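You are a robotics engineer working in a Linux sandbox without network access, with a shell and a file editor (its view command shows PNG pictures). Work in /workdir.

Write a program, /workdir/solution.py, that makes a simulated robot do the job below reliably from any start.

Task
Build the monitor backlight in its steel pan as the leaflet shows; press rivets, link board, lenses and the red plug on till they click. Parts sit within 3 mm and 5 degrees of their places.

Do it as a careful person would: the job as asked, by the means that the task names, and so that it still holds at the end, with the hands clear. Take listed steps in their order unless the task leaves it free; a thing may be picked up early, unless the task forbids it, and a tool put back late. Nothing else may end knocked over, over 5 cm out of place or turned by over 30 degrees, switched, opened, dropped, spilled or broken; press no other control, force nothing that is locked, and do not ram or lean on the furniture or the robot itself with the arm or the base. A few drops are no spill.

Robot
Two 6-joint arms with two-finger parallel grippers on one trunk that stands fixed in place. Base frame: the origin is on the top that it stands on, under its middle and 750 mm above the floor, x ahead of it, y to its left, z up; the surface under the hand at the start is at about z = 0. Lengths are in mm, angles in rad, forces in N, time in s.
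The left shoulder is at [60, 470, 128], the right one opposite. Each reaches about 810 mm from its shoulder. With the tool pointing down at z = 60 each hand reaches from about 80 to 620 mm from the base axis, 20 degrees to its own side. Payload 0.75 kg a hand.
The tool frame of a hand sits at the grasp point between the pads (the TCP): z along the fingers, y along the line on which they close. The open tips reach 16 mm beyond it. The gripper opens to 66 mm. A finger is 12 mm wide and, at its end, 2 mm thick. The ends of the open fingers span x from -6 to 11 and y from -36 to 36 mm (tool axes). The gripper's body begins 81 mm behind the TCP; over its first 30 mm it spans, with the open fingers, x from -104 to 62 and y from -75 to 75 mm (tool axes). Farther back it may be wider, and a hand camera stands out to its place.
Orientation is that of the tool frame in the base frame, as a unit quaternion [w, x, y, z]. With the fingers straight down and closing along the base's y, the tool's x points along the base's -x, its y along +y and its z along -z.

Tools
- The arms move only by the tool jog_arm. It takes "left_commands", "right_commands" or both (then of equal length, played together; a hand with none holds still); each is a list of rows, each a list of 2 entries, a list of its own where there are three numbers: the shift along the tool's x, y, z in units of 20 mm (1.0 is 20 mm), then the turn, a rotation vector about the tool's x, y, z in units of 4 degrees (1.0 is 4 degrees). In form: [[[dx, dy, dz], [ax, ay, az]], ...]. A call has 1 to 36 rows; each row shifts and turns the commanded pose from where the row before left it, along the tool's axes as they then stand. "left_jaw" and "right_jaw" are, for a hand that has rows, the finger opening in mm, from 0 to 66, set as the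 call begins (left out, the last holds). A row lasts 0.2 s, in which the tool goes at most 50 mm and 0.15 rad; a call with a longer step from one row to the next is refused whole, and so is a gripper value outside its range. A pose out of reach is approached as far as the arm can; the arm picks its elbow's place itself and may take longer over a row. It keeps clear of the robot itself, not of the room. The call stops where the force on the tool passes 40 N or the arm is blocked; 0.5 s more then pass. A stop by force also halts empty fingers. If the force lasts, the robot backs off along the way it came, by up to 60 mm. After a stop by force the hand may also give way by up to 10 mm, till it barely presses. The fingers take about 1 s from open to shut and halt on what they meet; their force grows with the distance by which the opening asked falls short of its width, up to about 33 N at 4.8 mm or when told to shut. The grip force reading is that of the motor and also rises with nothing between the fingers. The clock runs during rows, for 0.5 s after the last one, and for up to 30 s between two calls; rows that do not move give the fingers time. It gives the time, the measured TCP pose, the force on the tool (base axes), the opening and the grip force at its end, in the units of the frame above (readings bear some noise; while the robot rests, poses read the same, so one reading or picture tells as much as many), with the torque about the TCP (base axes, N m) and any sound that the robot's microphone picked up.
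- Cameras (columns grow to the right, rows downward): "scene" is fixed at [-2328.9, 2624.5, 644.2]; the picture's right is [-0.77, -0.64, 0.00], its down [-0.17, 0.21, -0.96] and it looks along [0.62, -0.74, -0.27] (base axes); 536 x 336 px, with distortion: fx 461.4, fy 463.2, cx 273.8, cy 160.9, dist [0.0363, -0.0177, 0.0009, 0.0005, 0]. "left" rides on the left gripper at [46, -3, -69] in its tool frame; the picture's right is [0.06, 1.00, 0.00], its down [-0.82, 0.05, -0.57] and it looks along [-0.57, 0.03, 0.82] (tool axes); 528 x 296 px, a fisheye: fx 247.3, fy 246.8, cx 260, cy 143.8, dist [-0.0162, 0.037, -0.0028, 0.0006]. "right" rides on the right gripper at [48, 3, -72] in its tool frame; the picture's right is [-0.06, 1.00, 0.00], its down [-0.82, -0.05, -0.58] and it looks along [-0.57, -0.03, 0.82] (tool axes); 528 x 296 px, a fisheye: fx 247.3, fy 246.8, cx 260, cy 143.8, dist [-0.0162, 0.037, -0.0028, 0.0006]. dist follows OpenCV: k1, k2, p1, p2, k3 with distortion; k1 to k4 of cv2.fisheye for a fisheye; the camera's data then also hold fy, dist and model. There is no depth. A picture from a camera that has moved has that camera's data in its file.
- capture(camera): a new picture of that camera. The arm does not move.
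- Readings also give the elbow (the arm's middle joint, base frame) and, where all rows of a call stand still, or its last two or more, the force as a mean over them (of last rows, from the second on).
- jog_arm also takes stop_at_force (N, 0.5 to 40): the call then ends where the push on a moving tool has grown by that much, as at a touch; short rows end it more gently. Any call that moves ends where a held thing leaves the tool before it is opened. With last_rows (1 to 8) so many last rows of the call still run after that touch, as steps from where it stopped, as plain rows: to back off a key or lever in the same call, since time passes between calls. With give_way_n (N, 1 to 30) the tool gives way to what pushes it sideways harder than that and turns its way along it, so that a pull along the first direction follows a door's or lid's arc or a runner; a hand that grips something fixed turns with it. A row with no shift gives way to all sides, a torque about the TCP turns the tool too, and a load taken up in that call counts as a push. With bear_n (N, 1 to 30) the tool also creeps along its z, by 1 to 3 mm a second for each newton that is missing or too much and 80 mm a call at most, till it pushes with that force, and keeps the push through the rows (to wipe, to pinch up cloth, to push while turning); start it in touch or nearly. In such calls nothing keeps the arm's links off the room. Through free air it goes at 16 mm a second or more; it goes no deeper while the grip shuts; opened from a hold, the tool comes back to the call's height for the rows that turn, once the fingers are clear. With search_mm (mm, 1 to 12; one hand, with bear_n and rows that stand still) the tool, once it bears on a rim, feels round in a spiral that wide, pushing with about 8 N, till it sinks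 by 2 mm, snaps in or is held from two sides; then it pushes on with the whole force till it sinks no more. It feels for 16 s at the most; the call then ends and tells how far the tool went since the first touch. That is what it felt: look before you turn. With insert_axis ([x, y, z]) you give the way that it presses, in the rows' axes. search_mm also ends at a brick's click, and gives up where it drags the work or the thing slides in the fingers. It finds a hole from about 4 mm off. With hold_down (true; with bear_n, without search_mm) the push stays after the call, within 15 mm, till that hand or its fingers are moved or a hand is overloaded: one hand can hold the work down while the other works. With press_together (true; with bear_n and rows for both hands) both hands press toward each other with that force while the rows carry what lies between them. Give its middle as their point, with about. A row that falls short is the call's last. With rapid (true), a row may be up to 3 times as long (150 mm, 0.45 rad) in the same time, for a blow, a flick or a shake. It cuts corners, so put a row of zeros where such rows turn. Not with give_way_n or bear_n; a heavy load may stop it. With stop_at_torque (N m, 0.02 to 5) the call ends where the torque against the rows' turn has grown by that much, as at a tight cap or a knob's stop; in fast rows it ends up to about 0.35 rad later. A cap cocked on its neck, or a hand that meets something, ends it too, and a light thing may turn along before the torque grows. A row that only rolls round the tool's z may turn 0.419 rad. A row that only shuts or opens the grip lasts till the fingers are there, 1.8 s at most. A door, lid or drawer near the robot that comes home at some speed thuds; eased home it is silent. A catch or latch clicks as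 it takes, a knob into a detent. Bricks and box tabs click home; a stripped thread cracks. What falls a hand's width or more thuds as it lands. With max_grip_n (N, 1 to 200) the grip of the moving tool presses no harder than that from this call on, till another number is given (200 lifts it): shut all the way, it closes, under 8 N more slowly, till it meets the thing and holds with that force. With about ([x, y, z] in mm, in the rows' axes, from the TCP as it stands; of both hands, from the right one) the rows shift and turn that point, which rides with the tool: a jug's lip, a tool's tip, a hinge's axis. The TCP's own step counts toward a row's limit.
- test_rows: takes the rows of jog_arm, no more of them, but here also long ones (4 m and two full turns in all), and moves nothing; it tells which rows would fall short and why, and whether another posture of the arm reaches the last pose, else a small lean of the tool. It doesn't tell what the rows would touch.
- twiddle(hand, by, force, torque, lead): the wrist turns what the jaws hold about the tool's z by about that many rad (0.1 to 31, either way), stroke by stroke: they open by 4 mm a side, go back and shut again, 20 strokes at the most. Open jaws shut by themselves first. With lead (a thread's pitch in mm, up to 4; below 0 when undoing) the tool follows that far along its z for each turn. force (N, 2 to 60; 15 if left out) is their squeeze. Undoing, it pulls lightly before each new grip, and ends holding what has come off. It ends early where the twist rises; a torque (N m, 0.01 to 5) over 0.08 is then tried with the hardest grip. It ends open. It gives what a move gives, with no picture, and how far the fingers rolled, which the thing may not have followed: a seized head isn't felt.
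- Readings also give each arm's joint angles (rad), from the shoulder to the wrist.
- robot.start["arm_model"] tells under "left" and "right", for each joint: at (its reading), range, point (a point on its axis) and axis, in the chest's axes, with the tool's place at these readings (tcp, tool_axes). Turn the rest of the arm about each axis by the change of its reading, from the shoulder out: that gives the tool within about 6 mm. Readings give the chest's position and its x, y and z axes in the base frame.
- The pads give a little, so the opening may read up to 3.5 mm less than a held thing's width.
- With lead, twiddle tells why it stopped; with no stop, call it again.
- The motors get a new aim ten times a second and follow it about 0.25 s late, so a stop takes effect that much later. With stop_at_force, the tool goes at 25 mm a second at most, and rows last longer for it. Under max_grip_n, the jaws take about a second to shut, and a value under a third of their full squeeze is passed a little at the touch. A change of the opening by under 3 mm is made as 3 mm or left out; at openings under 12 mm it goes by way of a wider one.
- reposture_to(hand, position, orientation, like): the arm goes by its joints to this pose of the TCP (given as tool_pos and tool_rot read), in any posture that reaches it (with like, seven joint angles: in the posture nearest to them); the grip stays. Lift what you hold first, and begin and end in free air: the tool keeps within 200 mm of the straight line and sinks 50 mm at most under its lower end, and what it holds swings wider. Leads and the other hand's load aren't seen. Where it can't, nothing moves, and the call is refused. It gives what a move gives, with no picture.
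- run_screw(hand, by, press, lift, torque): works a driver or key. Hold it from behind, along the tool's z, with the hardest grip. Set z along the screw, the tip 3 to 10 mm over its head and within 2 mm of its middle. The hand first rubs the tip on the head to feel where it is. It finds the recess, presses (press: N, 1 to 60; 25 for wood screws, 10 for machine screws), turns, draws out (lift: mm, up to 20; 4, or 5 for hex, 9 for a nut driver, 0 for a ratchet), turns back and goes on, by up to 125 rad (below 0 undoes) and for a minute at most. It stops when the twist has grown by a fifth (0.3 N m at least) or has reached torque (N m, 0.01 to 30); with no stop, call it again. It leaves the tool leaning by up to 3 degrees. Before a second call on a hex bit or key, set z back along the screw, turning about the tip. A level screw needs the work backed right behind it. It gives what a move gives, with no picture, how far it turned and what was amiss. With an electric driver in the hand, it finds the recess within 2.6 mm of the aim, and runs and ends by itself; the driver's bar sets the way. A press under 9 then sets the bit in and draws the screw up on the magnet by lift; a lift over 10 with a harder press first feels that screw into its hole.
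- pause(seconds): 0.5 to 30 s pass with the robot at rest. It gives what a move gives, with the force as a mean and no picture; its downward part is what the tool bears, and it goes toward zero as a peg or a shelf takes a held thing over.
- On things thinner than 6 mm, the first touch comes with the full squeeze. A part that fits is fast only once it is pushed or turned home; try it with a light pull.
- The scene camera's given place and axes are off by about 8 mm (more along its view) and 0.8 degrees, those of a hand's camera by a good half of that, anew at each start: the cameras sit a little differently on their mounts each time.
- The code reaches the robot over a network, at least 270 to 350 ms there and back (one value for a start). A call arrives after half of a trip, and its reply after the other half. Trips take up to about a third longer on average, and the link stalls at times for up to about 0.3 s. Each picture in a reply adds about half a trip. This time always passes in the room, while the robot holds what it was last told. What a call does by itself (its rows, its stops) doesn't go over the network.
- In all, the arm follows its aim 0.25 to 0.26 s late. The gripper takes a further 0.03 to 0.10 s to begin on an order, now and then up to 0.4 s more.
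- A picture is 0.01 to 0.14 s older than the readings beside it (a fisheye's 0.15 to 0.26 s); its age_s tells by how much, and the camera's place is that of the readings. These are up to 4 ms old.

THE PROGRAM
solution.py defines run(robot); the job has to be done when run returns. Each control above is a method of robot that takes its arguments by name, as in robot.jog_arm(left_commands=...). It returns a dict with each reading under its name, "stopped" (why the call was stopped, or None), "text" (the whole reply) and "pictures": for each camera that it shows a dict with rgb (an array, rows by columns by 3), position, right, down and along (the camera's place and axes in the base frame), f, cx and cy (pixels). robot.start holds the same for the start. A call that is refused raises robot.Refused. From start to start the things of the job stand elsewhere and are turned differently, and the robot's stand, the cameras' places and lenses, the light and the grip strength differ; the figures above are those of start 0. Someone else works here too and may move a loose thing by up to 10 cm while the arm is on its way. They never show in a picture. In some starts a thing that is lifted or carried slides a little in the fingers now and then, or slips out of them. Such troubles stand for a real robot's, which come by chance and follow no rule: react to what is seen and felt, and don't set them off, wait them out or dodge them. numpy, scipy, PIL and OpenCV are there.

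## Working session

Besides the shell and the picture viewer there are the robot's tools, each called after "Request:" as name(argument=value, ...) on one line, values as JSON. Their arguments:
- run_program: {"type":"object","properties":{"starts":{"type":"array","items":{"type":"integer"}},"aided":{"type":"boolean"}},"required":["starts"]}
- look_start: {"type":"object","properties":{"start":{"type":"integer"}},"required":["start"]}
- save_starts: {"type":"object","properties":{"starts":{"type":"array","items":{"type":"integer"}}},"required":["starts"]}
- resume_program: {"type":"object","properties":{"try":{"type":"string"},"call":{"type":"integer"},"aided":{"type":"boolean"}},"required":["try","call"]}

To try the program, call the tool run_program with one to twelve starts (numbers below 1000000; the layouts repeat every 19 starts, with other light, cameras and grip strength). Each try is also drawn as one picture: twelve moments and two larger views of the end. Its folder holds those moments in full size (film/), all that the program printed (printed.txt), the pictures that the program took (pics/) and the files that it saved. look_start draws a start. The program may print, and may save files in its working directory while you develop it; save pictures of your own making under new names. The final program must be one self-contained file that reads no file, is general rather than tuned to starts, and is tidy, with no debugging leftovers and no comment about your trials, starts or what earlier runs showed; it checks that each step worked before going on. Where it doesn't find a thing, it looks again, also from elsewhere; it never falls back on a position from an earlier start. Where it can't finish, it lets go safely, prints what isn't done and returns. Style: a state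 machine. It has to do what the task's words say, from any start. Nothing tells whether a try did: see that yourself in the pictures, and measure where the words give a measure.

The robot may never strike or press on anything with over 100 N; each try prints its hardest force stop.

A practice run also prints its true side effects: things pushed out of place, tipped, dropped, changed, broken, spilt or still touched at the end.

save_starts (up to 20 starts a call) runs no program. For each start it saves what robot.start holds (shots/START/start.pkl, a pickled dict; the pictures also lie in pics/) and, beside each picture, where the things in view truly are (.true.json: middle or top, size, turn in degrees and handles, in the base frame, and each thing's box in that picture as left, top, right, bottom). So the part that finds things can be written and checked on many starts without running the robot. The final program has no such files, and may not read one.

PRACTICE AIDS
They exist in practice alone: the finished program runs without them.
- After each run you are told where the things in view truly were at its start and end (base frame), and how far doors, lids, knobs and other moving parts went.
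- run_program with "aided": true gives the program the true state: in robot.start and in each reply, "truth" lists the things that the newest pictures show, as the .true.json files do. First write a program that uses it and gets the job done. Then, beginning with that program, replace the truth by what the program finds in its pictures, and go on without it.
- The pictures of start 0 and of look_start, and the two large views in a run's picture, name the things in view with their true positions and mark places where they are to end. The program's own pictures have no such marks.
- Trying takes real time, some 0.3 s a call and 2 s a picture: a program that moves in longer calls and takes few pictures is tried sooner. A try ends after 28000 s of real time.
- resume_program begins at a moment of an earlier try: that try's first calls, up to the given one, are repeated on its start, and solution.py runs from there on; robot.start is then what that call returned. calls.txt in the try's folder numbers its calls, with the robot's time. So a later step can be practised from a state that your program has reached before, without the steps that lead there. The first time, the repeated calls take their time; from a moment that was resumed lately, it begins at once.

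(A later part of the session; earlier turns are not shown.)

```bash
cd /workdir; cat src/a_math.py src/b_vision.py
```

```text
import copy
from enum import Enum, auto

import cv2
import numpy as np
from scipy.sparse import coo_matrix
from scipy.sparse.csgraph import connected_components
from scipy.spatial import ConvexHull
from scipy.spatial.transform import Rotation

# ---------------------------------------------------------------- rigid motions

DEG = np.pi / 180
EX, EY, EZ = np.eye(3)


def unit(v):
    v = np.asarray(v, float)
    return v / (np.linalg.norm(v, axis=-1, keepdims=True) + 1e-12)


def norm(v):
    return float(np.linalg.norm(v))


def merit_of(entry):
    return entry[0]


def rot(vector):
    return cv2.Rodrigues(np.array(vector, float))[0]


def rotvec(matrix):
    return Rotation.from_matrix(matrix[:3, :3]).as_rotvec()


def pose(position=(0, 0, 0), rotation=None):
    rotation = np.eye(3) if rotation is None else rotation
    out = np.zeros(np.broadcast_shapes(np.shape(position)[:-1], rotation.shape[:-2]) + (4, 4))
    out[..., :3, :3], out[..., :3, 3], out[..., 3, 3] = rotation, position, 1
    return out


def inv(frame):
    return pose(-frame[:3, :3].T @ frame[:3, 3], frame[:3, :3].T)


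def apply(frame, points):
    return np.asarray(points, float) @ frame[:3, :3].T + frame[:3, 3]


def exp6(twist):
    return pose(twist[:3], rot(twist[3:]))


def log6(frame):
    return np.r_[frame[:3, 3], rotvec(frame)]


def shifted(frame, offset):
    return pose(frame[..., :3, 3] + offset, frame[..., :3, :3])


def wrap(angle, period=2 * np.pi):
    return (angle + period / 2) % period - period / 2


def about(axis, angle):
    """Rotations about the x (0), y (1) or z (2) axis."""
    a, b = (axis + 1) % 3, (axis + 2) % 3
    out = np.zeros(np.shape(angle) + (3, 3))
    out[..., axis, axis] = 1
    out[..., a, a] = out[..., b, b] = np.cos(angle)
    out[..., b, a] = np.sin(angle)
    out[..., a, b] = -out[..., b, a]
    return out


def turned(axis, angle):
    return pose(rotation=about(axis, angle))


def pointing(heading, lean=0.0):
    """A tool that points down, turned about the vertical, then leaning so that its camera looks steeper."""
    return about(2, heading) @ np.diag([-1.0, 1, -1]) @ about(1, lean)


def spread_out(frames, points):
    """The points as each of several frames carries them."""
    return points @ np.swapaxes(frames[..., :3, :3], -1, -2) + frames[..., None, :3, 3]


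def line(start, end, step=30.0):
    """Poses on the straight way from one pose to another, without the first."""
    shift, turn = end[:3, 3] - start[:3, 3], rotvec(inv(start) @ end)
    count = int(np.ceil(max(norm(shift) / step, norm(turn) / 0.12) - 1e-6))
    return [pose(start[:3, 3] + shift * k / count, start[:3, :3] @ rot(turn * k / count)) for k in range(1, count + 1)]


def note(*words):
    print("   ", *(round(float(w), 2) if isinstance(w, (float, np.floating)) else w for w in words))
from a_math import *
# ---------------------------------------------------------------- seeing: solids, rays, edges

# Typical colour of a lit surface (red, green, blue) and how much its brightness may vary.
PAINTS = {
    "any": (130, 120, 110, 0.9), "table": (180, 172, 168, 0.25), "board": (62, 61, 67, 0.2),
    "steel": (150, 154, 160, 0.3), "cream": (228, 215, 198, 0.2), "white": (238, 226, 214, 0.15),
    "brass": (190, 150, 75, 0.4), "yellow": (235, 190, 90, 0.2), "hole": (35, 33, 33, 0.7),
    "pink": (215, 148, 155, 0.25), "green": (52, 112, 50, 0.3), "red": (195, 52, 42, 0.25),
    "lens": (155, 168, 176, 0.25), "black": (30, 29, 28, 0.35), "finger": (32, 30, 27, 0.35),
    "line": (190, 188, 188, 0.3),
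}
PAINT_NAMES = list(PAINTS)
TO_YUV = np.array([[0.33, 0.42, 0.25], [0.6, -0.6, 0.0], [0.3, 0.3, -0.6]])
PAINT_RGB = np.array([p[:3] for p in PAINTS.values()], float)
PAINT_YUV = PAINT_RGB @ TO_YUV.T
PAINT_SPREAD = np.array([p[3] for p in PAINTS.values()])


class Solid:
    """A convex body. Faces that meet at a shallow angle count as one smooth surface."""

    def __init__(self, points, paint, tracked=True):
        self.points, self.paint = np.array(points, float), PAINT_NAMES.index(paint)
        hull = ConvexHull(self.points)
        key = np.round(hull.equations * [300, 300, 300, 20] + 0.137).astype(int)
        _, first, plane_of = np.unique(key, axis=0, return_index=True, return_inverse=True)
        self.planes, plane_of = hull.equations[first], plane_of.ravel()
        self.edges = np.array([[*np.delete(tri, k), plane_of[i], plane_of[j]]
                               for i, tri in enumerate(hull.simplices)
                               for k, j in enumerate(hull.neighbors[i])
                               if i < j and plane_of[i] != plane_of[j]])
        a, b = self.edges[:, 2], self.edges[:, 3]
        self.sharp = np.sum(self.planes[a, :3] * self.planes[b, :3], 1) < 0.8
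        links = coo_matrix((np.ones((~self.sharp).sum()), (a[~self.sharp], b[~self.sharp])),
                           shape=(len(first),) * 2)
        self.surface = connected_components(links, directed=False)[1]
        self.centre = (self.points.min(0) + self.points.max(0)) / 2
        self.radius = np.linalg.norm(self.points - self.centre, axis=1).max()
        self.tracked = tracked

    def distance(self, points):
        """About how far outside of it the points are."""
        return (points @ self.planes[:, :3].T + self.planes[:, 3]).max(-1)


def box(xs, ys, zs, paint, tracked=True):
    return Solid([(x, y, z) for x in xs for y in ys for z in zs], paint, tracked)


def lathe(x, y, outline, paint, tracked=True, sides=20):
    """An upright body of revolution; outline lists (radius, height)."""
    turn = (np.arange(sides) + 0.5) * 2 * np.pi / sides
    grow = 1 + (np.pi / sides) ** 2 / 3
    return Solid([(x + grow * r * np.cos(t), y + grow * r * np.sin(t), z) for r, z in outline for t in turn],
                 paint, tracked)


def peg(x, y, radius, low, high, paint, tracked=True):
    return lathe(x, y, [(radius, low), (radius, high)], paint, tracked)


class Picture:
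    """A fisheye picture; frame is the camera's pose in the frame that things are given in."""

    def __init__(self, data):
        self.focal = np.array([data["f"], data.get("fy", data["f"])], float)
        self.centre = np.array([data["cx"], data["cy"]], float)
        self.dist = np.array(data["dist"], float)[:4]
        self.rgb = np.array(data["rgb"], np.float32)
        self.yuv = self.rgb @ TO_YUV.T.astype(np.float32)
        self.size = np.array(self.rgb.shape[1::-1])
        self.frame = np.eye(4)
        self.own = []           # (solids, pose in the camera) of the fingers and what they hold
        self.hiding = []        # (solids, pose) of the other hand
        self.blur = 1.0

    def tint(self, factors):
        self.rgb = self.rgb * np.float32(factors)
        self.yuv = self.rgb @ TO_YUV.T.astype(np.float32)

    def bend(self, angle):
        t, k = angle * angle, self.dist
        return angle * (1 + t * (k[0] + t * (k[1] + t * (k[2] + t * k[3]))))

    def project(self, points):
        local = apply(inv(self.frame), points)
        off = np.hypot(local[..., 0], local[..., 1]) + 1e-9
        angle = np.minimum(np.arctan2(off, local[..., 2]), 1.6)
        return local[..., :2] * (self.bend(angle) / off)[..., None] * self.focal + self.centre

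    def flow(self, points, pivot):
        """How the points' pixels move with each part of a twist in the frame pivot."""
        local, steps = apply(inv(pivot), points), np.repeat([0.05, 5e-4], 3)
        moved = self.project(np.array([apply(pivot @ exp6(twist), local) for twist in np.r_[np.diag(steps), [[0] * 6]]]))
        return np.moveaxis(moved[:6] - moved[6], 0, -1) / steps

    def rays(self, pixels):
        flat = (np.asarray(pixels, float) - self.centre) / self.focal
        off = np.hypot(flat[..., 0], flat[..., 1]) + 1e-9
        table = np.linspace(0, 1.6, 400)
        angle = np.interp(off, self.bend(table), table)
        local = np.concatenate([flat * (np.sin(angle) / off)[..., None], np.cos(angle)[..., None]], -1)
        return local @ self.frame[:3, :3].T

    def on_level(self, pixels, height):
        """Where these pixels' rays meet a level plane."""
        rays, eye = self.rays(pixels), self.frame[:3, 3]
        return eye + rays * ((height - eye[2]) / np.minimum(rays[..., 2], -1e-3))[..., None]

    def inside(self, pixels, margin=2.0):
        return (np.all((pixels > margin) & (pixels < self.size - 1 - margin), -1)
                & (np.linalg.norm(pixels - self.centre, axis=-1) < 1.08 * self.focal[0] - margin))

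    def sample(self, pixels, image=None):
        pixels = np.asarray(pixels, np.float32)
        return cv2.remap(self.yuv if image is None else image, pixels[..., 0], pixels[..., 1],
                         cv2.INTER_LINEAR, borderMode=cv2.BORDER_REPLICATE)

    def grid(self, step):
        """Evenly spread pixels, rows by columns."""
        return np.stack(np.meshgrid(*(np.arange(step // 2, n, step) for n in self.size)), -1).astype(float)

    def balance(self, things):
        """Takes out the camera's brightness and colour cast, by the board and the table."""
        pixels = self.grid(9).reshape(-1, 2)
        pixels = pixels[self.inside(pixels)]
        near, _, paint, normal = cast(self.frame[:3, 3], self.rays(pixels), things + self.riders())
        seen, ratios = self.sample(pixels[None], self.rgb)[0], []
        for name, share in (("board", 1), ("table", 3)):
            mine = (paint == PAINT_NAMES.index(name)) & (normal[:, 2] > 0.9) & (near > 1 / 450)
            ratios.append((np.array(PAINTS[name][:3]) / (seen[mine] + 1))[::share])
        ratios = np.vstack(ratios)
        if len(ratios) < 30:
            return None
        level = ratios.mean(1, keepdims=True)
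        factors = np.median(ratios / level, 0) * np.median(level)
        self.tint(factors)
        return factors

    def riders(self):
        return [(solids, self.frame @ place) for solids, place in self.own] + self.hiding


def cast(eye, rays, things):
    """For each ray the nearest surface: 1/distance, a number for the surface, its paint, its normal."""
    rays = np.ascontiguousarray(rays, np.float32)
    near = np.zeros(len(rays), np.float32)
    label, paint, normal = np.zeros(len(rays), int), np.zeros(len(rays), int), np.tile(EZ, (len(rays), 1))
    for number, (solids, place) in enumerate(things):
        origin = apply(inv(place), eye)
        local = (place[:3, :3].T.astype(np.float32) @ rays.T)
        for count, solid in enumerate(solids):
            to = solid.centre - origin
            reach = to @ to - solid.radius ** 2
            some = (np.flatnonzero(to.astype(np.float32) @ local > np.sqrt(reach)) if reach > 0
                    else np.arange(len(rays)))
            height = solid.planes[:, :3] @ origin + solid.planes[:, 3]
            front = height > 0
            if not len(some) or not front.any():
                continue
            slopes = (-solid.planes[:, :3] / np.where(np.abs(height) < 1e-6, -1e-6, height)[:, None])
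            part = local[:, some]
            entries = slopes[front].astype(np.float32) @ part
            entry = entries.min(0)
            hit = (entry > near[some]) & (entry >= (slopes[~front].astype(np.float32) @ part).max(0))
            plane = np.flatnonzero(front)[entries[:, hit].argmin(0)]
            some = some[hit]
            near[some], paint[some] = entry[hit], solid.paint
            label[some] = (number + 1) * 100000 + count * 100 + solid.surface[plane] % 100
            normal[some] = solid.planes[plane, :3] @ place[:3, :3].T
    return near, label, paint, normal


def edge_points(picture, things, spacing):
    """Points along the sharp edges and outlines of the things, with the edges' directions."""
    eye, found = picture.frame[:3, 3], []
    for number, (solids, place) in enumerate(things):
        origin = apply(inv(place), eye)
        for count, solid in enumerate(solids):
            if solid.tracked:
                front = solid.planes[:, :3] @ origin + solid.planes[:, 3] > 0
                a, b = front[solid.edges[:, 2]], front[solid.edges[:, 3]]
                ends = solid.edges[(a != b) | (a & solid.sharp), :2]
                found.append(np.c_[apply(place, solid.points[ends]).reshape(-1, 6), ends,
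                                   np.full((len(ends), 2), (number, count))])
    found = np.vstack(found)
    start, step = found[:, :3], found[:, 3:6] - found[:, :3]
    length = np.linalg.norm(step, axis=1)
    foot = np.clip(np.sum((eye - start) * step, 1) / length ** 2, 0, 1)
    share = length * picture.focal[0] / np.linalg.norm(start + foot[:, None] * step - eye, axis=1) / spacing
    share = np.minimum(share, 70)
    total = np.r_[0, np.cumsum(share)]
    marks = np.arange(0.5, total[-1])
    edge = np.searchsorted(total, marks) - 1
    along = (marks - total[edge]) / share[edge]
    return start[edge] + along[:, None] * step[edge], unit(step[edge]), np.c_[found[edge, 6:], along]


class Profiles:
    """Short lines across the expected edges, each with how well the picture fits at every shift."""
    HALF, FINE, RUNS = 4, 3, 6

    def __init__(self, picture, moving, fixed, reach, spacing, most, coarse=1):
        eye, things = picture.frame[:3, 3], list(moving) + list(fixed) + picture.riders()
        points, directions, source = edge_points(picture, moving, spacing)
        pixels = picture.project(points)
        tangent = picture.project(points + 0.2 * directions) - pixels
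        distance = np.linalg.norm(points - eye, axis=1)
        keep = np.flatnonzero(picture.inside(pixels, self.HALF * coarse)
                              & (np.linalg.norm(tangent, axis=1) * distance > 0.04 * picture.focal[0]))
        near = cast(eye, unit(points[keep] - eye), things)[0]
        keep = keep[near * (distance[keep] - 0.6) < 1]
        keep = keep[np.linspace(0, len(keep) - 1, min(most, len(keep))).astype(int)]
        self.picture, self.points, self.pixels, self.source = picture, points[keep], pixels[keep], source[keep]
        tangent = unit(tangent[keep])
        self.normals = tangent[:, ::-1] * [1, -1]
        self.shifts = np.arange(-2 * reach, 2 * reach + 1) * 0.5 * coarse
        self.cost = np.zeros((0, len(self.shifts)))
        if len(keep):
            self.compare(things, tangent, reach, coarse)

    def compare(self, things, tangent, reach, coarse):
        picture, count, half = self.picture, len(self.points), self.HALF
        fine = (np.arange(-(half + 2) * self.FINE, (half + 2) * self.FINE) + 0.5) / self.FINE
        lines = self.pixels[:, None] + coarse * fine[:, None] * self.normals[:, None]
        _, label, paint, normal = cast(picture.frame[:3, 3], picture.rays(lines).reshape(-1, 3), things)
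        label, paint, up = (v.reshape(count, -1) for v in (label, paint, normal[:, 2]))
        run = np.c_[np.zeros(count, int), np.cumsum(label[:, 1:] != label[:, :-1], 1)]
        member = np.minimum(run, self.RUNS - 1)[..., None] == np.arange(self.RUNS)
        blur = picture.blur if coarse == 1 else np.hypot(picture.blur / coarse, 0.6)
        kernel = np.exp(-0.5 * ((np.arange(-half, half + 1)[:, None] - fine) / blur) ** 2)
        mix = (kernel / kernel.sum(1, keepdims=True)) @ member
        rows, first = np.arange(count)[:, None], member.argmax(1)
        paint, side = paint[rows, first], np.clip(1 - up[rows, first], 0, 1) * (paint[rows, first] > 0)
        colour = PAINT_YUV[paint] * (1 - 0.4 * side)[..., None]
        spread = PAINT_SPREAD[paint] + 0.25 * side
        image = picture.yuv if coarse == 1 else cv2.GaussianBlur(picture.yuv, (0, 0), 0.6 * coarse)
        steps = np.arange(-2 * (half + reach), 2 * (half + reach) + 1) * 0.5 * coarse
        lines = self.pixels[:, None] + steps[:, None] * self.normals[:, None]
        seen = sum(picture.sample(lines + k * coarse * tangent[:, None], image) for k in (-1, 0, 1)) / 3
        window = np.arange(len(self.shifts)) + 2 * np.arange(2 * half + 1)[:, None]
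        level = np.maximum(seen[:, window[:, 2 * reach], 0].mean(1), 20)
        slope = np.linspace(-1, 1, 2 * half + 1)
        misfit = 0
        for channel in range(3):
            mean = (mix @ colour[..., channel, None])
            own = spread * np.abs(colour[..., channel]) + (4 + 0.07 * colour[..., 0] if channel else 3)
            tint = (mix @ colour[..., 0, None]) * (0.1 if channel else 0)
            noise = (1.2 + 0.012 * level)[:, None, None] ** 2
            cover = ((mix * own[:, None] ** 2) @ mix.transpose(0, 2, 1) + 0.1 * mean * mean.transpose(0, 2, 1)
                     + tint * tint.transpose(0, 2, 1) + noise * (np.eye(len(slope)) + np.outer(slope, slope)))
            miss = seen[:, window, channel] - mean
            misfit = misfit + np.sum(miss * np.linalg.solve(cover, miss), 1)
        self.misfit = misfit
        self.cost = 5.0 * np.log1p(misfit / 12)
        self.cost -= self.cost.min(1, keepdims=True)

    def measure(self, expected, leeway):
        """Each line's edge position near the expected one, and how much it is to be trusted."""
        shifts, rows = self.shifts, np.arange(len(self.cost))
        pull = self.cost + 0.5 * ((shifts - expected[:, None]) / leeway) ** 2
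        best = np.clip(pull.argmin(1), 1, len(shifts) - 2)
        for _ in range(2):
            best = np.clip(best + np.stack([self.cost[rows, best + k] for k in (-1, 0, 1)]).argmin(0) - 1,
                           1, len(shifts) - 2)
        a, b, c = (self.misfit[rows, best + k] for k in (-1, 0, 1))
        step, bend = shifts[1] - shifts[0], np.maximum(a - 2 * b + c, 1e-6)
        found = shifts[best] + step * np.clip(0.5 * (a - c) / bend, -1, 1)
        variance = step ** 2 * ((12 + b) / (5 * bend) + 0.2)
        weight = 1 / variance / (1 + (found - expected) ** 2 / (leeway ** 2 + variance)) ** 2
        return found, weight * (b <= np.minimum(a, c)) / (1 + 0.3 * self.cost[rows, best] + (b / 120) ** 2)


class Patch:
    """A picture around a point, to be compared pixel by pixel with how a part would look there."""
    # The light: on the background, its slopes and the part's shadow; on the part, by its normal and glint; a tint.
    USUAL = np.array([1, 0, 0, -0.15, 0.55, 0, 0, 0.3, 0.2, 0.1, 0, 0, 0])
    WEIGHTS = np.diag(40 / np.array([0.1, 0.1, 0.1, 0.2, 0.2, 0.2, 0.2, 0.2, 0.25, 0.2, 0.05, 0.05, 0.05]) ** 2)

    def __init__(self, picture, middle, radius, things):
        self.picture, self.eye = picture, picture.frame[:3, 3]
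        half = radius * picture.focal[0] / norm(middle - self.eye)
        self.step = step = np.ceil(half / 32)
        offsets = np.stack(np.meshgrid(*[np.arange(-int(half / step), int(half / step) + 1) * step] * 2), -1)
        pixels, self.size = picture.project(middle).round() + offsets, len(offsets)
        self.rays, self.across = picture.rays(pixels).reshape(-1, 3), offsets.reshape(-1, 2) / half
        self.near, label, paint, normal = cast(self.eye, self.rays, things + picture.riders())
        self.points = self.eye + self.rays / np.maximum(self.near, 1e-3)[:, None]
        self.blur = np.hypot(picture.blur / step, 0.55)
        seen = picture.sample(pixels, cv2.GaussianBlur(picture.rgb, (0, 0), 0.55 * step))
        self.used = picture.inside(pixels).ravel() & (np.linalg.norm(self.across, axis=1) < 1)
        self.behind = PAINT_RGB[paint] * (0.6 + 0.4 * np.clip(normal[:, 2:], 0, 1))
        for number in np.unique(label):
            mine = label == number
            typical = np.tile(self.behind[mine].mean(0), (20, 1))
            self.behind[mine] = np.median(np.r_[seen.reshape(-1, 3)[mine], typical], 0)
        level = seen.mean(-1)
        self.noise = (1.5 + 0.025 * level + 0.3 * np.hypot(*np.gradient(level))).reshape(-1, 1)[self.used]
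        self.seen = seen.reshape(-1, 3)[self.used] / self.noise
        self.area = np.pi * (self.size / 2 / radius) ** 2          # in pixels, of a disc with a radius of 1 mm
        self.empty = 0.0
        self.empty = -self.compare([], np.eye(4), pose(middle))[0]

    def smooth(self, values):
        image = cv2.GaussianBlur(np.float32(values).reshape(self.size, self.size, -1), (0, 0), self.blur)
        return image.reshape(values.shape)

    def compare(self, solids, place, pivot):
        """How much better the picture is explained with the part than without, when the light is chosen well.

        Also gives the normal equations for a twist of the part, in the frame pivot, that would explain it better.
        """
        near, _, paint, normal = cast(self.eye, self.rays, [(solids, place)])
        mine, ones, facing = (near > self.near)[:, None], np.ones(len(near)), -np.sum(normal * self.rays, 1)
        gap = np.min([solid.distance(apply(inv(place), self.points)) for solid in solids] + [99 * ones], 0)
        behind = self.behind[..., None] * np.c_[ones, self.across, np.exp(-np.maximum(gap, 0) / 3.5)][:, None]
        colour = (PAINT_RGB[paint] * mine)[..., None]
        front = np.concatenate([colour * np.c_[ones, normal, facing, facing ** 8][:, None], colour * np.eye(3)], -1)
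        terms = self.smooth(np.concatenate([behind * ~mine[..., None], front], -1))[self.used] / self.noise[..., None]
        light = self.USUAL
        for leeway in (60, 15, 6):
            miss = self.seen - terms @ light
            trust = 1 / (1 + np.sum(miss ** 2, 1) / leeway)[:, None, None]
            rows = (terms * trust).reshape(-1, len(light))
            light = light + np.linalg.solve(rows.T @ terms.reshape(rows.shape) + self.WEIGHTS,
                                            rows.T @ miss.ravel() + self.WEIGHTS @ (self.USUAL - light))
        miss, odd = self.seen - terms @ light, light - self.USUAL
        misfit = np.sum(np.log1p(np.sum(miss ** 2, 1) / 6)) + odd @ self.WEIGHTS @ odd / 6
        self.drawn = terms @ light * self.noise
        added = self.smooth(front @ light[4:] - behind @ light[:4] * mine).reshape(self.size, self.size, 3)
        slopes = np.stack(np.gradient(added, axis=(1, 0)), -1).reshape(-1, 3, 2)[self.used] / self.noise[..., None]
        near = (self.smooth(near) + 1e-3 / norm(pivot[:3, 3] - self.eye)) / (self.smooth(near > 0) + 1e-3)
        flow = self.picture.flow((self.eye + self.rays / near[:, None])[self.used], pivot) / self.step
        rows = -(slopes @ flow * trust ** 0.5).reshape(-1, 6)
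        return self.empty - misfit / self.area, rows.T @ rows, rows.T @ (miss * trust[..., 0] ** 0.5).ravel()


def match(patches, solids, place, pivot, sigma, rounds):
    """Moves a part till it explains the patches best. Gives how well it does, and its pose."""
    twist, prior, tried = np.zeros(6), np.diag(30 / np.array(sigma) ** 2), []
    for _ in range(rounds):
        moved = pivot @ exp6(twist)
        gain, information, pull = (np.sum(terms, 0) for terms in zip(
            *(patch.compare(solids, moved @ inv(pivot) @ place, moved) for patch in patches)))
        tried.append((gain / len(patches), moved @ inv(pivot) @ place))
        twist = twist + np.linalg.solve(0.6 * information + prior, pull - prior @ twist)
    return max(tried, key=merit_of)


class Fit:
    """Moves things rigidly till their edges lie on those in the pictures.

    The motion is a twist in the frame pivot; sigma says how far each part of it may be expected to go.
    Results: motion (to be applied from the left), spread (of the twist) and support (0 to 1).
    """

    def __init__(self, pictures, moving, fixed, pivot, sigma, stages, spacing=3.0, most=500):
        twist, prior = np.zeros(6), np.diag(1 / np.array(sigma, float) ** 2)
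        self.support, self.count, information = 0.0, 0, prior
        for coarse, reach in stages:
            motion = pivot @ exp6(twist) @ inv(pivot)
            placed = [(solids, motion @ place) for solids, place in moving]
            self.lines = [Profiles(p, placed, fixed, reach, spacing * coarse, most, coarse) for p in pictures]
            self.lines = [lines for lines in self.lines if len(lines.points)]
            if not self.lines:
                break
            slopes = [np.sum(lines.picture.flow(lines.points, pivot @ exp6(twist)) * lines.normals[..., None], 1)
                      for lines in self.lines]
            joined, change = np.vstack(slopes), np.zeros(6)
            for leeway in np.geomspace(0.6 * reach, 0.45, 3 + reach) * coarse:
                found, weight = np.hstack([lines.measure(s @ change, leeway) for lines, s in zip(self.lines, slopes)])
                weight = weight / (1 + len(weight) / 100)
                information = joined.T @ (joined * weight[:, None]) + prior
                change = np.linalg.solve(information, joined.T @ (weight * found) - prior @ twist)
            twist = twist + change
            self.found, self.weight, self.miss = found, weight, found - joined @ change
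            self.count = len(found)
            self.support = float(np.mean((np.abs(self.miss) < 0.8 * coarse)
                                         & (weight * (1 + len(weight) / 100) * coarse ** 2 > 0.8)))
        self.twist, self.motion = twist, pivot @ exp6(twist) @ inv(pivot)
        self.cover = np.linalg.inv(information)
        self.spread = np.sqrt(np.diag(self.cover))
```

```bash
cd /workdir; cat src/c_shapes.py src/d_arm.py src/e_move.py
```

```text
from b_vision import *
# ---------------------------------------------------------------- shapes (mm)
# The kit's frame has its origin on the table under the pan's middle, x away from the robot, y to its left.

BOARD_TOP, BOARD_X, BOARD_Y = 7.0, 160.0, 320.0
RIB_X, RIB_TOP, BAR_LEVEL = 34.0, 13.8, 15.0
PIN_Y, BOSS_Y, BLADE_Y = 70.0, -88.0, 92.0
LED_YS = (46.0, -6.0, -58.0)
REST_YS, REST_TOP = (185.0, 250.0), 15.0
RIVET_HOLDERS, PLUG_HOLDER, HOLDER_TOP = ((-20.0, -250.0), (-20.0, -200.0)), (122.1, 0.0), 15.7


def kit_shape():
    """What is fixed: table, board, the pan's jig and the holders."""
    top = BOARD_TOP
    solids = [box((-330, 600), (-600, 700), (-5, 0), "table", False),
              box((-BOARD_X, BOARD_X), (-BOARD_Y, BOARD_Y), (0, top), "board"),
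              peg(140, -300, 6, top - 0.1, top + 0.2, "line"),
              box((113.1, 131.1), (-12.8, 12.8), (top, HOLDER_TOP), "pink"),
              box((119.4, 124.8), (-6.5, 6.5), (HOLDER_TOP - 0.1, HOLDER_TOP + 0.02), "hole")]
    for x, y in RIVET_HOLDERS:
        solids += [box((x - 8.8, x + 8.8), (y - 8.8, y + 8.8), (top, HOLDER_TOP), "pink"),
                   box((x - 2.4, x + 2.4), (y - 2.4, y + 2.4), (HOLDER_TOP - 0.1, HOLDER_TOP + 0.02), "hole")]
    for s in (-1, 1):
        solids += [box((s * 68.9, s * 80.7), (-91.9, 91.9), (top, 15.6), "cream"),
                   box((-50.9, 50.9), (s * 115.9, s * 127.6), (top, 15.6), "cream"),
                   box((s * 152.5, s * 153.4), (-312, 312), (top - 0.1, top + 0.02), "line"),
                   box((-152, 152), (s * 312.5, s * 313.4), (top - 0.1, top + 0.02), "line")]
        solids += [box((s * 46, s * 54), (y - 15, y + 15), (top, REST_TOP), "pink") for y in REST_YS]
    return solids


def pan_shape():
    """The pan, which has a millimetre of play in its jig."""
    top, floor, rim = BOARD_TOP, 10.5, 18.3
    solids = [box((-67, 67), (-114, 114), (top, floor), "steel", False),
              peg(0, BLADE_Y, 3.9, floor, 18.2, "cream"), peg(0, BLADE_Y, 1.6, 18.2, 23.8, "cream"),
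              box((-5.65, 5.65), (-90, -50), (floor - 0.1, floor + 0.02), "white"),
              box((54.2, 65.6), (59.3, 80.6), (floor, 25.6), "black")]
    for s in (-1, 1):
        for heights, tracked in (((floor, rim), True), ((top, floor), False)):
            solids += [box((s * 65.85, s * 68), (-115, 115), heights, "steel", tracked),
                       box((-68, 68), (s * 112.85, s * 115), heights, "steel", tracked)]
        x = s * RIB_X
        solids += [box((x - 5.5, x + 5.5), (-83, 99.4), (floor, RIB_TOP), "steel"),
                   peg(x, BOSS_Y, 5.5, floor, RIB_TOP, "steel"),
                   peg(x, BOSS_Y, 1.9, RIB_TOP - 0.1, RIB_TOP + 0.02, "hole"),
                   peg(x, PIN_Y, 1.7, RIB_TOP, 21.3, "steel")]
    return solids


def bar_shape():
    """Origin under its middle, y toward the brass blade."""
    solids = [box((-9.2, 9.2), (-100, 100), (0, 3), "white"),
              box((-2.9, 2.9), (BLADE_Y - 1.1, BLADE_Y + 1.1), (3, 8.5), "brass")]
    solids += [peg(0, y, 2.1, 2.9, 3.02, "hole") for y in (PIN_Y, BOSS_Y)]
    for y in LED_YS:
        solids += [peg(0, y, 3.85, 3, 5.1, "white"), box((-1.6, 1.6), (y - 1.6, y + 1.6), (6, 6.12), "yellow")]
    return solids


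def rivet_shape():
    """Origin under the head, z up through it."""
    return [peg(0, 0, 5.8, 0, 9, "black"), lathe(0, 0, [(1.6, -7), (2.2, -6), (2.2, 0)], "black")]


def link_shape():
    """Origin under the middle of the green board, x along it, z toward the plug's socket."""
    solids = [box((-44, 44), (-8, 8), (0, 1.9), "green"), box((-9.1, 9.1), (-5.4, 5.4), (1.9, 9.8), "cream"),
              box((-6.5, 6.5), (-2.7, 2.7), (9.7, 9.82), "hole"), peg(0, 0, 4.7, -6.9, 0, "cream")]
    return solids + [box((x - 6.1, x + 6.1), (-4.5, 4.5), (-7, 0), "cream") for x in (-RIB_X, RIB_X)]


def lens_shape():
    """Origin in the middle of its flat side, which has the hole; z toward the dome."""
    return [lathe(0, 0, [(8.4, 0), (8.4, 7.3), (7.9, 8.0), (6.5, 9.0), (3.5, 10)], "lens"),
            peg(0, 0, 4.15, -0.02, 0.1, "lens")]


def plug_shape():
    """Origin where the nose leaves the body, z away from the nose, x toward the cord."""
    return [box((-8.9, 8.9), (-5.5, 5.5), (0, 12.7), "red"), box((-6.1, 6.1), (-2.1, 2.1), (-6.8, 0), "cream")]


def finger_shape():
    """The finger on the +y side, shut. Origin between the fingers' ends, axes those of the tool."""
    def block(profile, ys):
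        return [(x, y, z) for x, z in profile for y in ys]
    waist = block(((12.8, -40), (-19.2, -40)), (3.93, 19.4))
    return [Solid(block(((4.95, 0), (-4.95, 0)), (-0.05, 1.6)) + waist, "finger"),
            Solid(waist + block(((19, -56), (-31, -71)), (5, 24)), "finger", False),
            Solid(block(((18, -54), (24, -58), (26, -64), (24, -72), (16, -100), (-30, -100), (-31, -71)), (5, 27)),
                  "finger", False),
            Solid(block(((14, -73), (-28, -73), (14, -110), (-28, -110)), (7, 42)), "finger", False)]


KIT, FINGER = kit_shape(), finger_shape()
OTHER_FINGER = [Solid(s.points * [1, -1, 1], "finger", s.tracked) for s in FINGER]


def fingers(opening):
    return [(FINGER, pose((0, opening / 2, 0))), (OTHER_FINGER, pose((0, -opening / 2, 0)))]
from c_shapes import *
# ---------------------------------------------------------------- one arm: geometry and its errors

UPPER_ARM, FOREARM, WRIST = np.array([59.55, 0, 300.0]), 300.0, 199.7
TOOL = rot(EY * np.pi / 2)
TIP = pose((3.4, 0, 15.5))              # between the fingers' ends, seen from the TCP
FOCUS = pose((0, 0, 100))               # ahead of a camera, where its errors are measured
READING_COVER = np.diag(np.array([0.15, 0.15, 0.15, 0.0012, 0.0012, 0.0012]) ** 2)
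JOINT_LOW = np.array([-3.0, -1.7, 0.42, -2.9, 0.2, -3.0])
JOINT_HIGH = np.array([3.0, 1.18, 3.0, 2.9, 2.15, 3.0])


class Kinematics:
    """Joint angles to fingertips in the kit's frame, with the errors that pictures have revealed."""

    def __init__(self, side):
        self.side, self.sign = side, -1.0 if side == "left" else 1.0
        self.shoulder = np.array([60, -470 * self.sign, 128])
        self.offsets, self.base = np.zeros(6), np.eye(4)
        along = unit([-0.579, -0.0345 * self.sign, 0.8147])
        across = unit(np.cross(along, np.cross([-0.0602 * self.sign, 0.998, 0], along)))
        self.camera = self.mount = pose((48, 0, -88), np.c_[across, np.cross(along, across), along])
        self.mount_weight = np.diag(1 / np.array([6, 6, 6, 0.01, 0.01, 0.01]) ** 2)
        self.sightings, self.cover = [], np.eye(18)

    def chain(self, q):
        """The joints' axes, a point on each, and the TCP, all in the base frame."""
        s = self.sign
        first = about(2, s * q[0])
        second = first @ about(1, q[1])
        third = second @ about(1, q[2] - np.pi / 2)
        fourth = third @ about(0, s * q[3])
        fifth = fourth @ about(1, q[4])
        elbow = self.shoulder + second @ UPPER_ARM
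        wrist = elbow + third[:, 0] * FOREARM
        axes = np.array([s * EZ, first[:, 1], first[:, 1], s * third[:, 0], fourth[:, 1], s * fifth[:, 0]])
        points = np.array([self.shoulder, self.shoulder, elbow, wrist, wrist, wrist])
        return axes, points, pose(wrist + fifth[:, 0] * WRIST, fifth @ about(0, s * q[5]) @ TOOL)

    def solve(self, tcp):
        """The joint angles for TCP poses in the base frame; the arm is stretched where one is too far."""
        to = tcp[..., :3, 3] - tcp[..., :3, 2] * WRIST - self.shoulder
        upper, skew, span = norm(UPPER_ARM), np.arctan2(UPPER_ARM[0], UPPER_ARM[2]), np.linalg.norm(to, axis=-1)
        lift = np.arccos(np.clip((upper ** 2 + span ** 2 - FOREARM ** 2) / (2 * upper * span), -1, 1))
        fold = np.arccos(np.clip((upper ** 2 + FOREARM ** 2 - span ** 2) / (2 * upper * FOREARM), -1, 1))
        turn = np.arctan2(to[..., 1], to[..., 0])
        shoulder = np.arctan2(np.hypot(to[..., 0], to[..., 1]), to[..., 2]) - lift - skew
        elbow = np.pi - fold + skew
        rest = about(1, np.pi / 2 - shoulder - elbow) @ about(2, -turn) @ tcp[..., :3, :3] @ TOOL.T
        return np.stack([self.sign * turn, shoulder, elbow,
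                         self.sign * np.arctan2(rest[..., 1, 0], -rest[..., 2, 0]),
                         np.arccos(np.clip(rest[..., 0, 0], -1, 1)),
                         self.sign * np.arctan2(rest[..., 0, 1], rest[..., 0, 2])], -1)

    def tip_at(self, q):
        return self.base @ self.chain(q + self.offsets)[2] @ TIP

    def joints_for(self, tip):
        return self.solve(inv(self.base) @ tip @ inv(TIP)) - self.offsets

    def slopes(self, q, point):
        """How a point that rides on the hand shifts, and how the hand turns, with each joint."""
        axes, points, _ = self.chain(q + self.offsets)
        axes = axes @ self.base[:3, :3].T
        return np.r_[np.cross(axes, point - apply(self.base, points)).T, axes.T]

    def view_slopes(self, q):
        """The camera's focus and how it moves with the joints' offsets, the base and the camera's mount."""
        focus = self.tip_at(q) @ self.camera @ FOCUS
        base = np.eye(6)
        base[:3, 3:] = np.cross(np.eye(3), focus[:3, 3]).T
        return focus, np.c_[np.kron(np.eye(2), focus[:3, :3].T) @ np.c_[self.slopes(q, focus[:3, 3]), base], np.eye(6)]

    def calibrate(self, rounds=1):
        """Fits the errors to the sightings: (joint angles, the focus as seen, that pose's covariance)."""
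        prior = np.diag(1 / np.r_[0.01, 0.02, 0.02, 0.04, 0.04, 0.06, 500, 500, 3, 0.005, 0.005, 1, np.ones(6)] ** 2)
        prior[12:, 12:] = self.mount_weight
        for _ in range(rounds):
            state = np.r_[self.offsets, 0, 0, self.base[2, 3], rotvec(self.base)[:2], 0,
                          log6(inv(self.mount @ FOCUS) @ self.camera @ FOCUS)]
            information, pull = prior.copy(), -prior @ state
            rows = []
            for q, seen, cover in self.sightings:
                focus, slopes = self.view_slopes(q)
                rows.append((slopes, log6(inv(focus) @ seen), np.linalg.inv(cover + READING_COVER)))
            misses = np.array([miss @ weight @ miss for _, miss, weight in rows])
            for (slopes, miss, weight), trust in zip(rows, 1 / (1 + misses / max(15, 2 * np.median(misses)))):
                information += trust * slopes.T @ weight @ slopes
                pull += trust * slopes.T @ weight @ miss
            self.cover = np.linalg.inv(information)
            step = self.cover @ pull
            self.offsets = self.offsets + step[:6]
            self.base = exp6(step[6:12]) @ self.base
            self.camera = self.camera @ FOCUS @ exp6(step[12:]) @ inv(FOCUS)
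        return misses
from d_arm import *
# ---------------------------------------------------------------- one arm: moving

STIFFNESS = np.array([83.0, 260.0, 230.0, 45.0, 80.0, 10.4]) * 1000     # N mm per rad
SWING = np.array([7, 4, 5, 6, 6, 12]) / 1000        # the least that each joint turns on a precise approach
STILL = [[0, 0, 0], [0, 0, 0]]


class Interrupted(Exception):
    """A move was stopped short, or a held part has left the fingers."""


class Link:
    """The connection to the robot, with its latest readings and whether a part was heard to click home."""

    def __init__(self, robot):
        self.robot, self.readings, self.clicked = robot, dict(robot.start), False

    def call(self, name, **arguments):
        try:
            reply = getattr(self.robot, name)(**arguments)
        except self.robot.Refused as refusal:
            raise Interrupted(str(refusal)) from refusal
        self.readings.update({key: value for key, value in reply.items() if key.startswith(("left_", "right_"))})
        went_in, came_out = (str(reply.get("heard")).rfind(sound) for sound in ("snap", "pop"))
        if went_in != came_out:
            self.clicked = went_in > came_out
        return reply


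class Arm(Kinematics):
    """Moves the fingertips to poses in the kit's frame, leading each joint by what holds it back.

    A Kalman filter keeps track of that: six frictions, the weight that makes the arm sag, six wandering offsets.
    """

    def __init__(self, side, link):
        super().__init__(side)
        self.link = link
        self.aim = self.learnt_at = self.solve(self.tcp)
        self.drag = np.r_[3.2, 11.5, 9, 2, 3, 5, 8000, np.zeros(6)] / 1000
        self.doubt = np.diag(np.r_[1.2, 2.5, 2.5, 1, 1.5, 1.5, 2500, np.full(6, 3)] / 1000) ** 2
        self.blur, self.colours = 1.0, np.ones(3)       # of its camera
        self.load, self.hold = None, np.eye(4)          # the part that it holds, and that part's pose in the fingers
        self.gripped = 0.0                              # the opening at which it took the part

    def reading(self, name):
        return self.link.readings[f"{self.side}_{name}"]

    @property
    def tcp(self):
        w, x, y, z = self.reading("tool_rot")
        return pose(self.reading("tool_pos"), Rotation.from_quat([x, y, z, w]).as_matrix())

    @property
    def joints(self):
        return self.solve(self.tcp)

    @property
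    def tip(self):
        return self.tip_at(self.joints)

    @property
    def opening(self):
        return float(self.reading("grip_width"))

    @property
    def slipped(self):
        return self.load is not None and self.opening < self.gripped - 3

    def command(self, name, **arguments):
        reply = self.link.call(name, **arguments)
        if reply["stopped"] or "now the measured one" in reply["text"]:
            self.aim = self.joints
            raise Interrupted(reply["stopped"] or "out of reach")

    def send(self, aims, speed=40.0, jaw=None, rest=0):
        """Plays joint aims as rows of tool steps, none of them longer than speed (mm)."""
        rows, reached, last = [], [], self.aim
        for aim in aims:
            count, excess = 0, 2
            while excess > 1:
                count = max(count + 1, int(count * excess))
                frames = [self.chain(q)[2] for q in np.linspace(last, aim, count + 1)]
                steps = np.array([log6(inv(a) @ b) for a, b in zip(frames, frames[1:])])
                excess = max(np.linalg.norm(steps[:, :3], axis=1).max() / speed,
                             np.linalg.norm(steps[:, 3:], axis=1).max() / 0.14, np.abs(aim - last).max() / count / 0.2)
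            rows += [[(step[:3] / 20).tolist(), (step[3:] / (4 * DEG)).tolist()] for step in steps]
            reached += list(np.linspace(last, aim, count + 1)[1:])
            last = aim
        rows, reached = rows + [STILL] * rest, reached + [last] * rest
        options = {} if jaw is None else {f"{self.side}_jaw": float(np.clip(jaw, 0, 66))}
        for first in range(0, len(rows), 36):
            self.command("jog_arm", **{f"{self.side}_commands": rows[first:first + 36]}, **options)
            self.aim = reached[first:first + 36][-1]
        if self.slipped:
            raise Interrupted("the fingers are empty")

    def anchor(self):
        """Makes the robot's aim the one that is kept here, from which rows let it drift."""
        tcp = self.chain(self.aim)[2]
        x, y, z, w = Rotation.from_matrix(tcp[:3, :3]).as_quat().tolist()
        self.command("reposture_to", hand=self.side, position=tcp[:3, 3].tolist(), orientation=[w, x, y, z],
                     like=list(self.reading("joint angles")))

    def leads(self, q, ways):
        """The matrix that turns the filter's state into each joint's lead; ways are 1, -1 or 0 for at rest."""
        hand = apply(self.tip_at(q), (0, 0, -95))
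        return np.c_[np.diag(ways), self.slopes(q, hand)[2] / STIFFNESS, np.eye(6)]

    def scatter(self, q, shift, turn):
        """The covariance of the joints when the fingertips scatter by so many mm and rad."""
        back = np.linalg.pinv(self.slopes(q, self.tip_at(q)[:3, 3]))
        return back @ np.diag(np.repeat([shift, turn], 3) ** 2) @ back.T

    def follow(self, path, **options):
        """Goes through these joint angles."""
        last, aims = self.joints, []
        for q in path:
            lead = self.leads(q, np.sign(q - last) * (np.abs(q - last) > 6e-4)) @ self.drag
            if not aims and np.abs(lead + last - self.aim).max() > 0.008:
                aims.append(self.aim + 0.8 * (lead + last - self.aim))
            aims.append(q + lead)
            last = q
        self.send(aims, **options)

    def rise(self, height, **options):
        """Moves the fingertips straight up."""
        self.follow(self.joints_for(np.array(line(self.tip, shifted(self.tip, height * EZ), 15))), **options)

    def lower(self, tip, clear=0.0, touching=False, jaw=None):
        """Comes slowly down to a pose, straight from clear above it, with every joint turning one way only."""
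        end, near, top = self.joints_for(shifted(tip, np.outer((0, clear, clear + 6), EZ)))
        ways = np.where(end - top > -1e-3, 1, -1)
        top = near - ways * np.maximum((near - top) * ways, SWING)
        below = tip[2, 3] + clear - self.tip[2, 3]
        self.follow([self.joints_for(shifted(self.tip, below * EZ)), top] if below > 1 else [top], jaw=jaw)
        self.anchor()
        kept = np.exp(-np.abs(end - self.learnt_at).max() / 1.2)
        fade = np.r_[np.ones(7), np.full(6, kept)]
        self.drag, self.doubt, self.learnt_at = self.drag * fade, self.doubt * np.outer(fade, fade), end
        self.doubt[7:, 7:] += (1.01 - kept ** 2) * self.scatter(end, 1.2, 0.003)
        leads = self.leads(end, ways)
        self.send([q + leads @ self.drag for q in (near, end)[:1 + (clear > 0)]], speed=4)
        free = self.slopes(end, tip[:3, 3])[:2 if touching else 6]
        noise = self.scatter(end, 0.35, 0.0023) + np.eye(6) * 0.0008 ** 2
        self.learn(free @ leads, free @ (self.aim - self.joints), free @ noise @ free.T)

    def learn(self, leads, seen, noise):
        miss, cover = seen - leads @ self.drag, leads @ self.doubt @ leads.T + noise
        cover = cover * max(1, miss @ np.linalg.solve(cover, miss) / 25)
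        gain = self.doubt @ leads.T @ np.linalg.inv(cover)
        self.drag, self.doubt = self.drag + gain @ miss, self.doubt - gain @ leads @ self.doubt

    def bear(self, force, shifts=((0, 0, 0),)):
        """Pushes down with this force where the fingertips are, swaying by the shifts."""
        aims = []
        for shift in shifts:
            tip = shifted(self.tip, np.array(shift, float))
            q = self.joints_for(tip)
            aims.append(q + self.leads(q, np.zeros(6)) @ self.drag - force * self.slopes(q, tip[:3, 3])[2] / STIFFNESS)
        self.send(aims, speed=10)

    def jaws(self, opening):
        self.send([], jaw=opening, rest=3)
```

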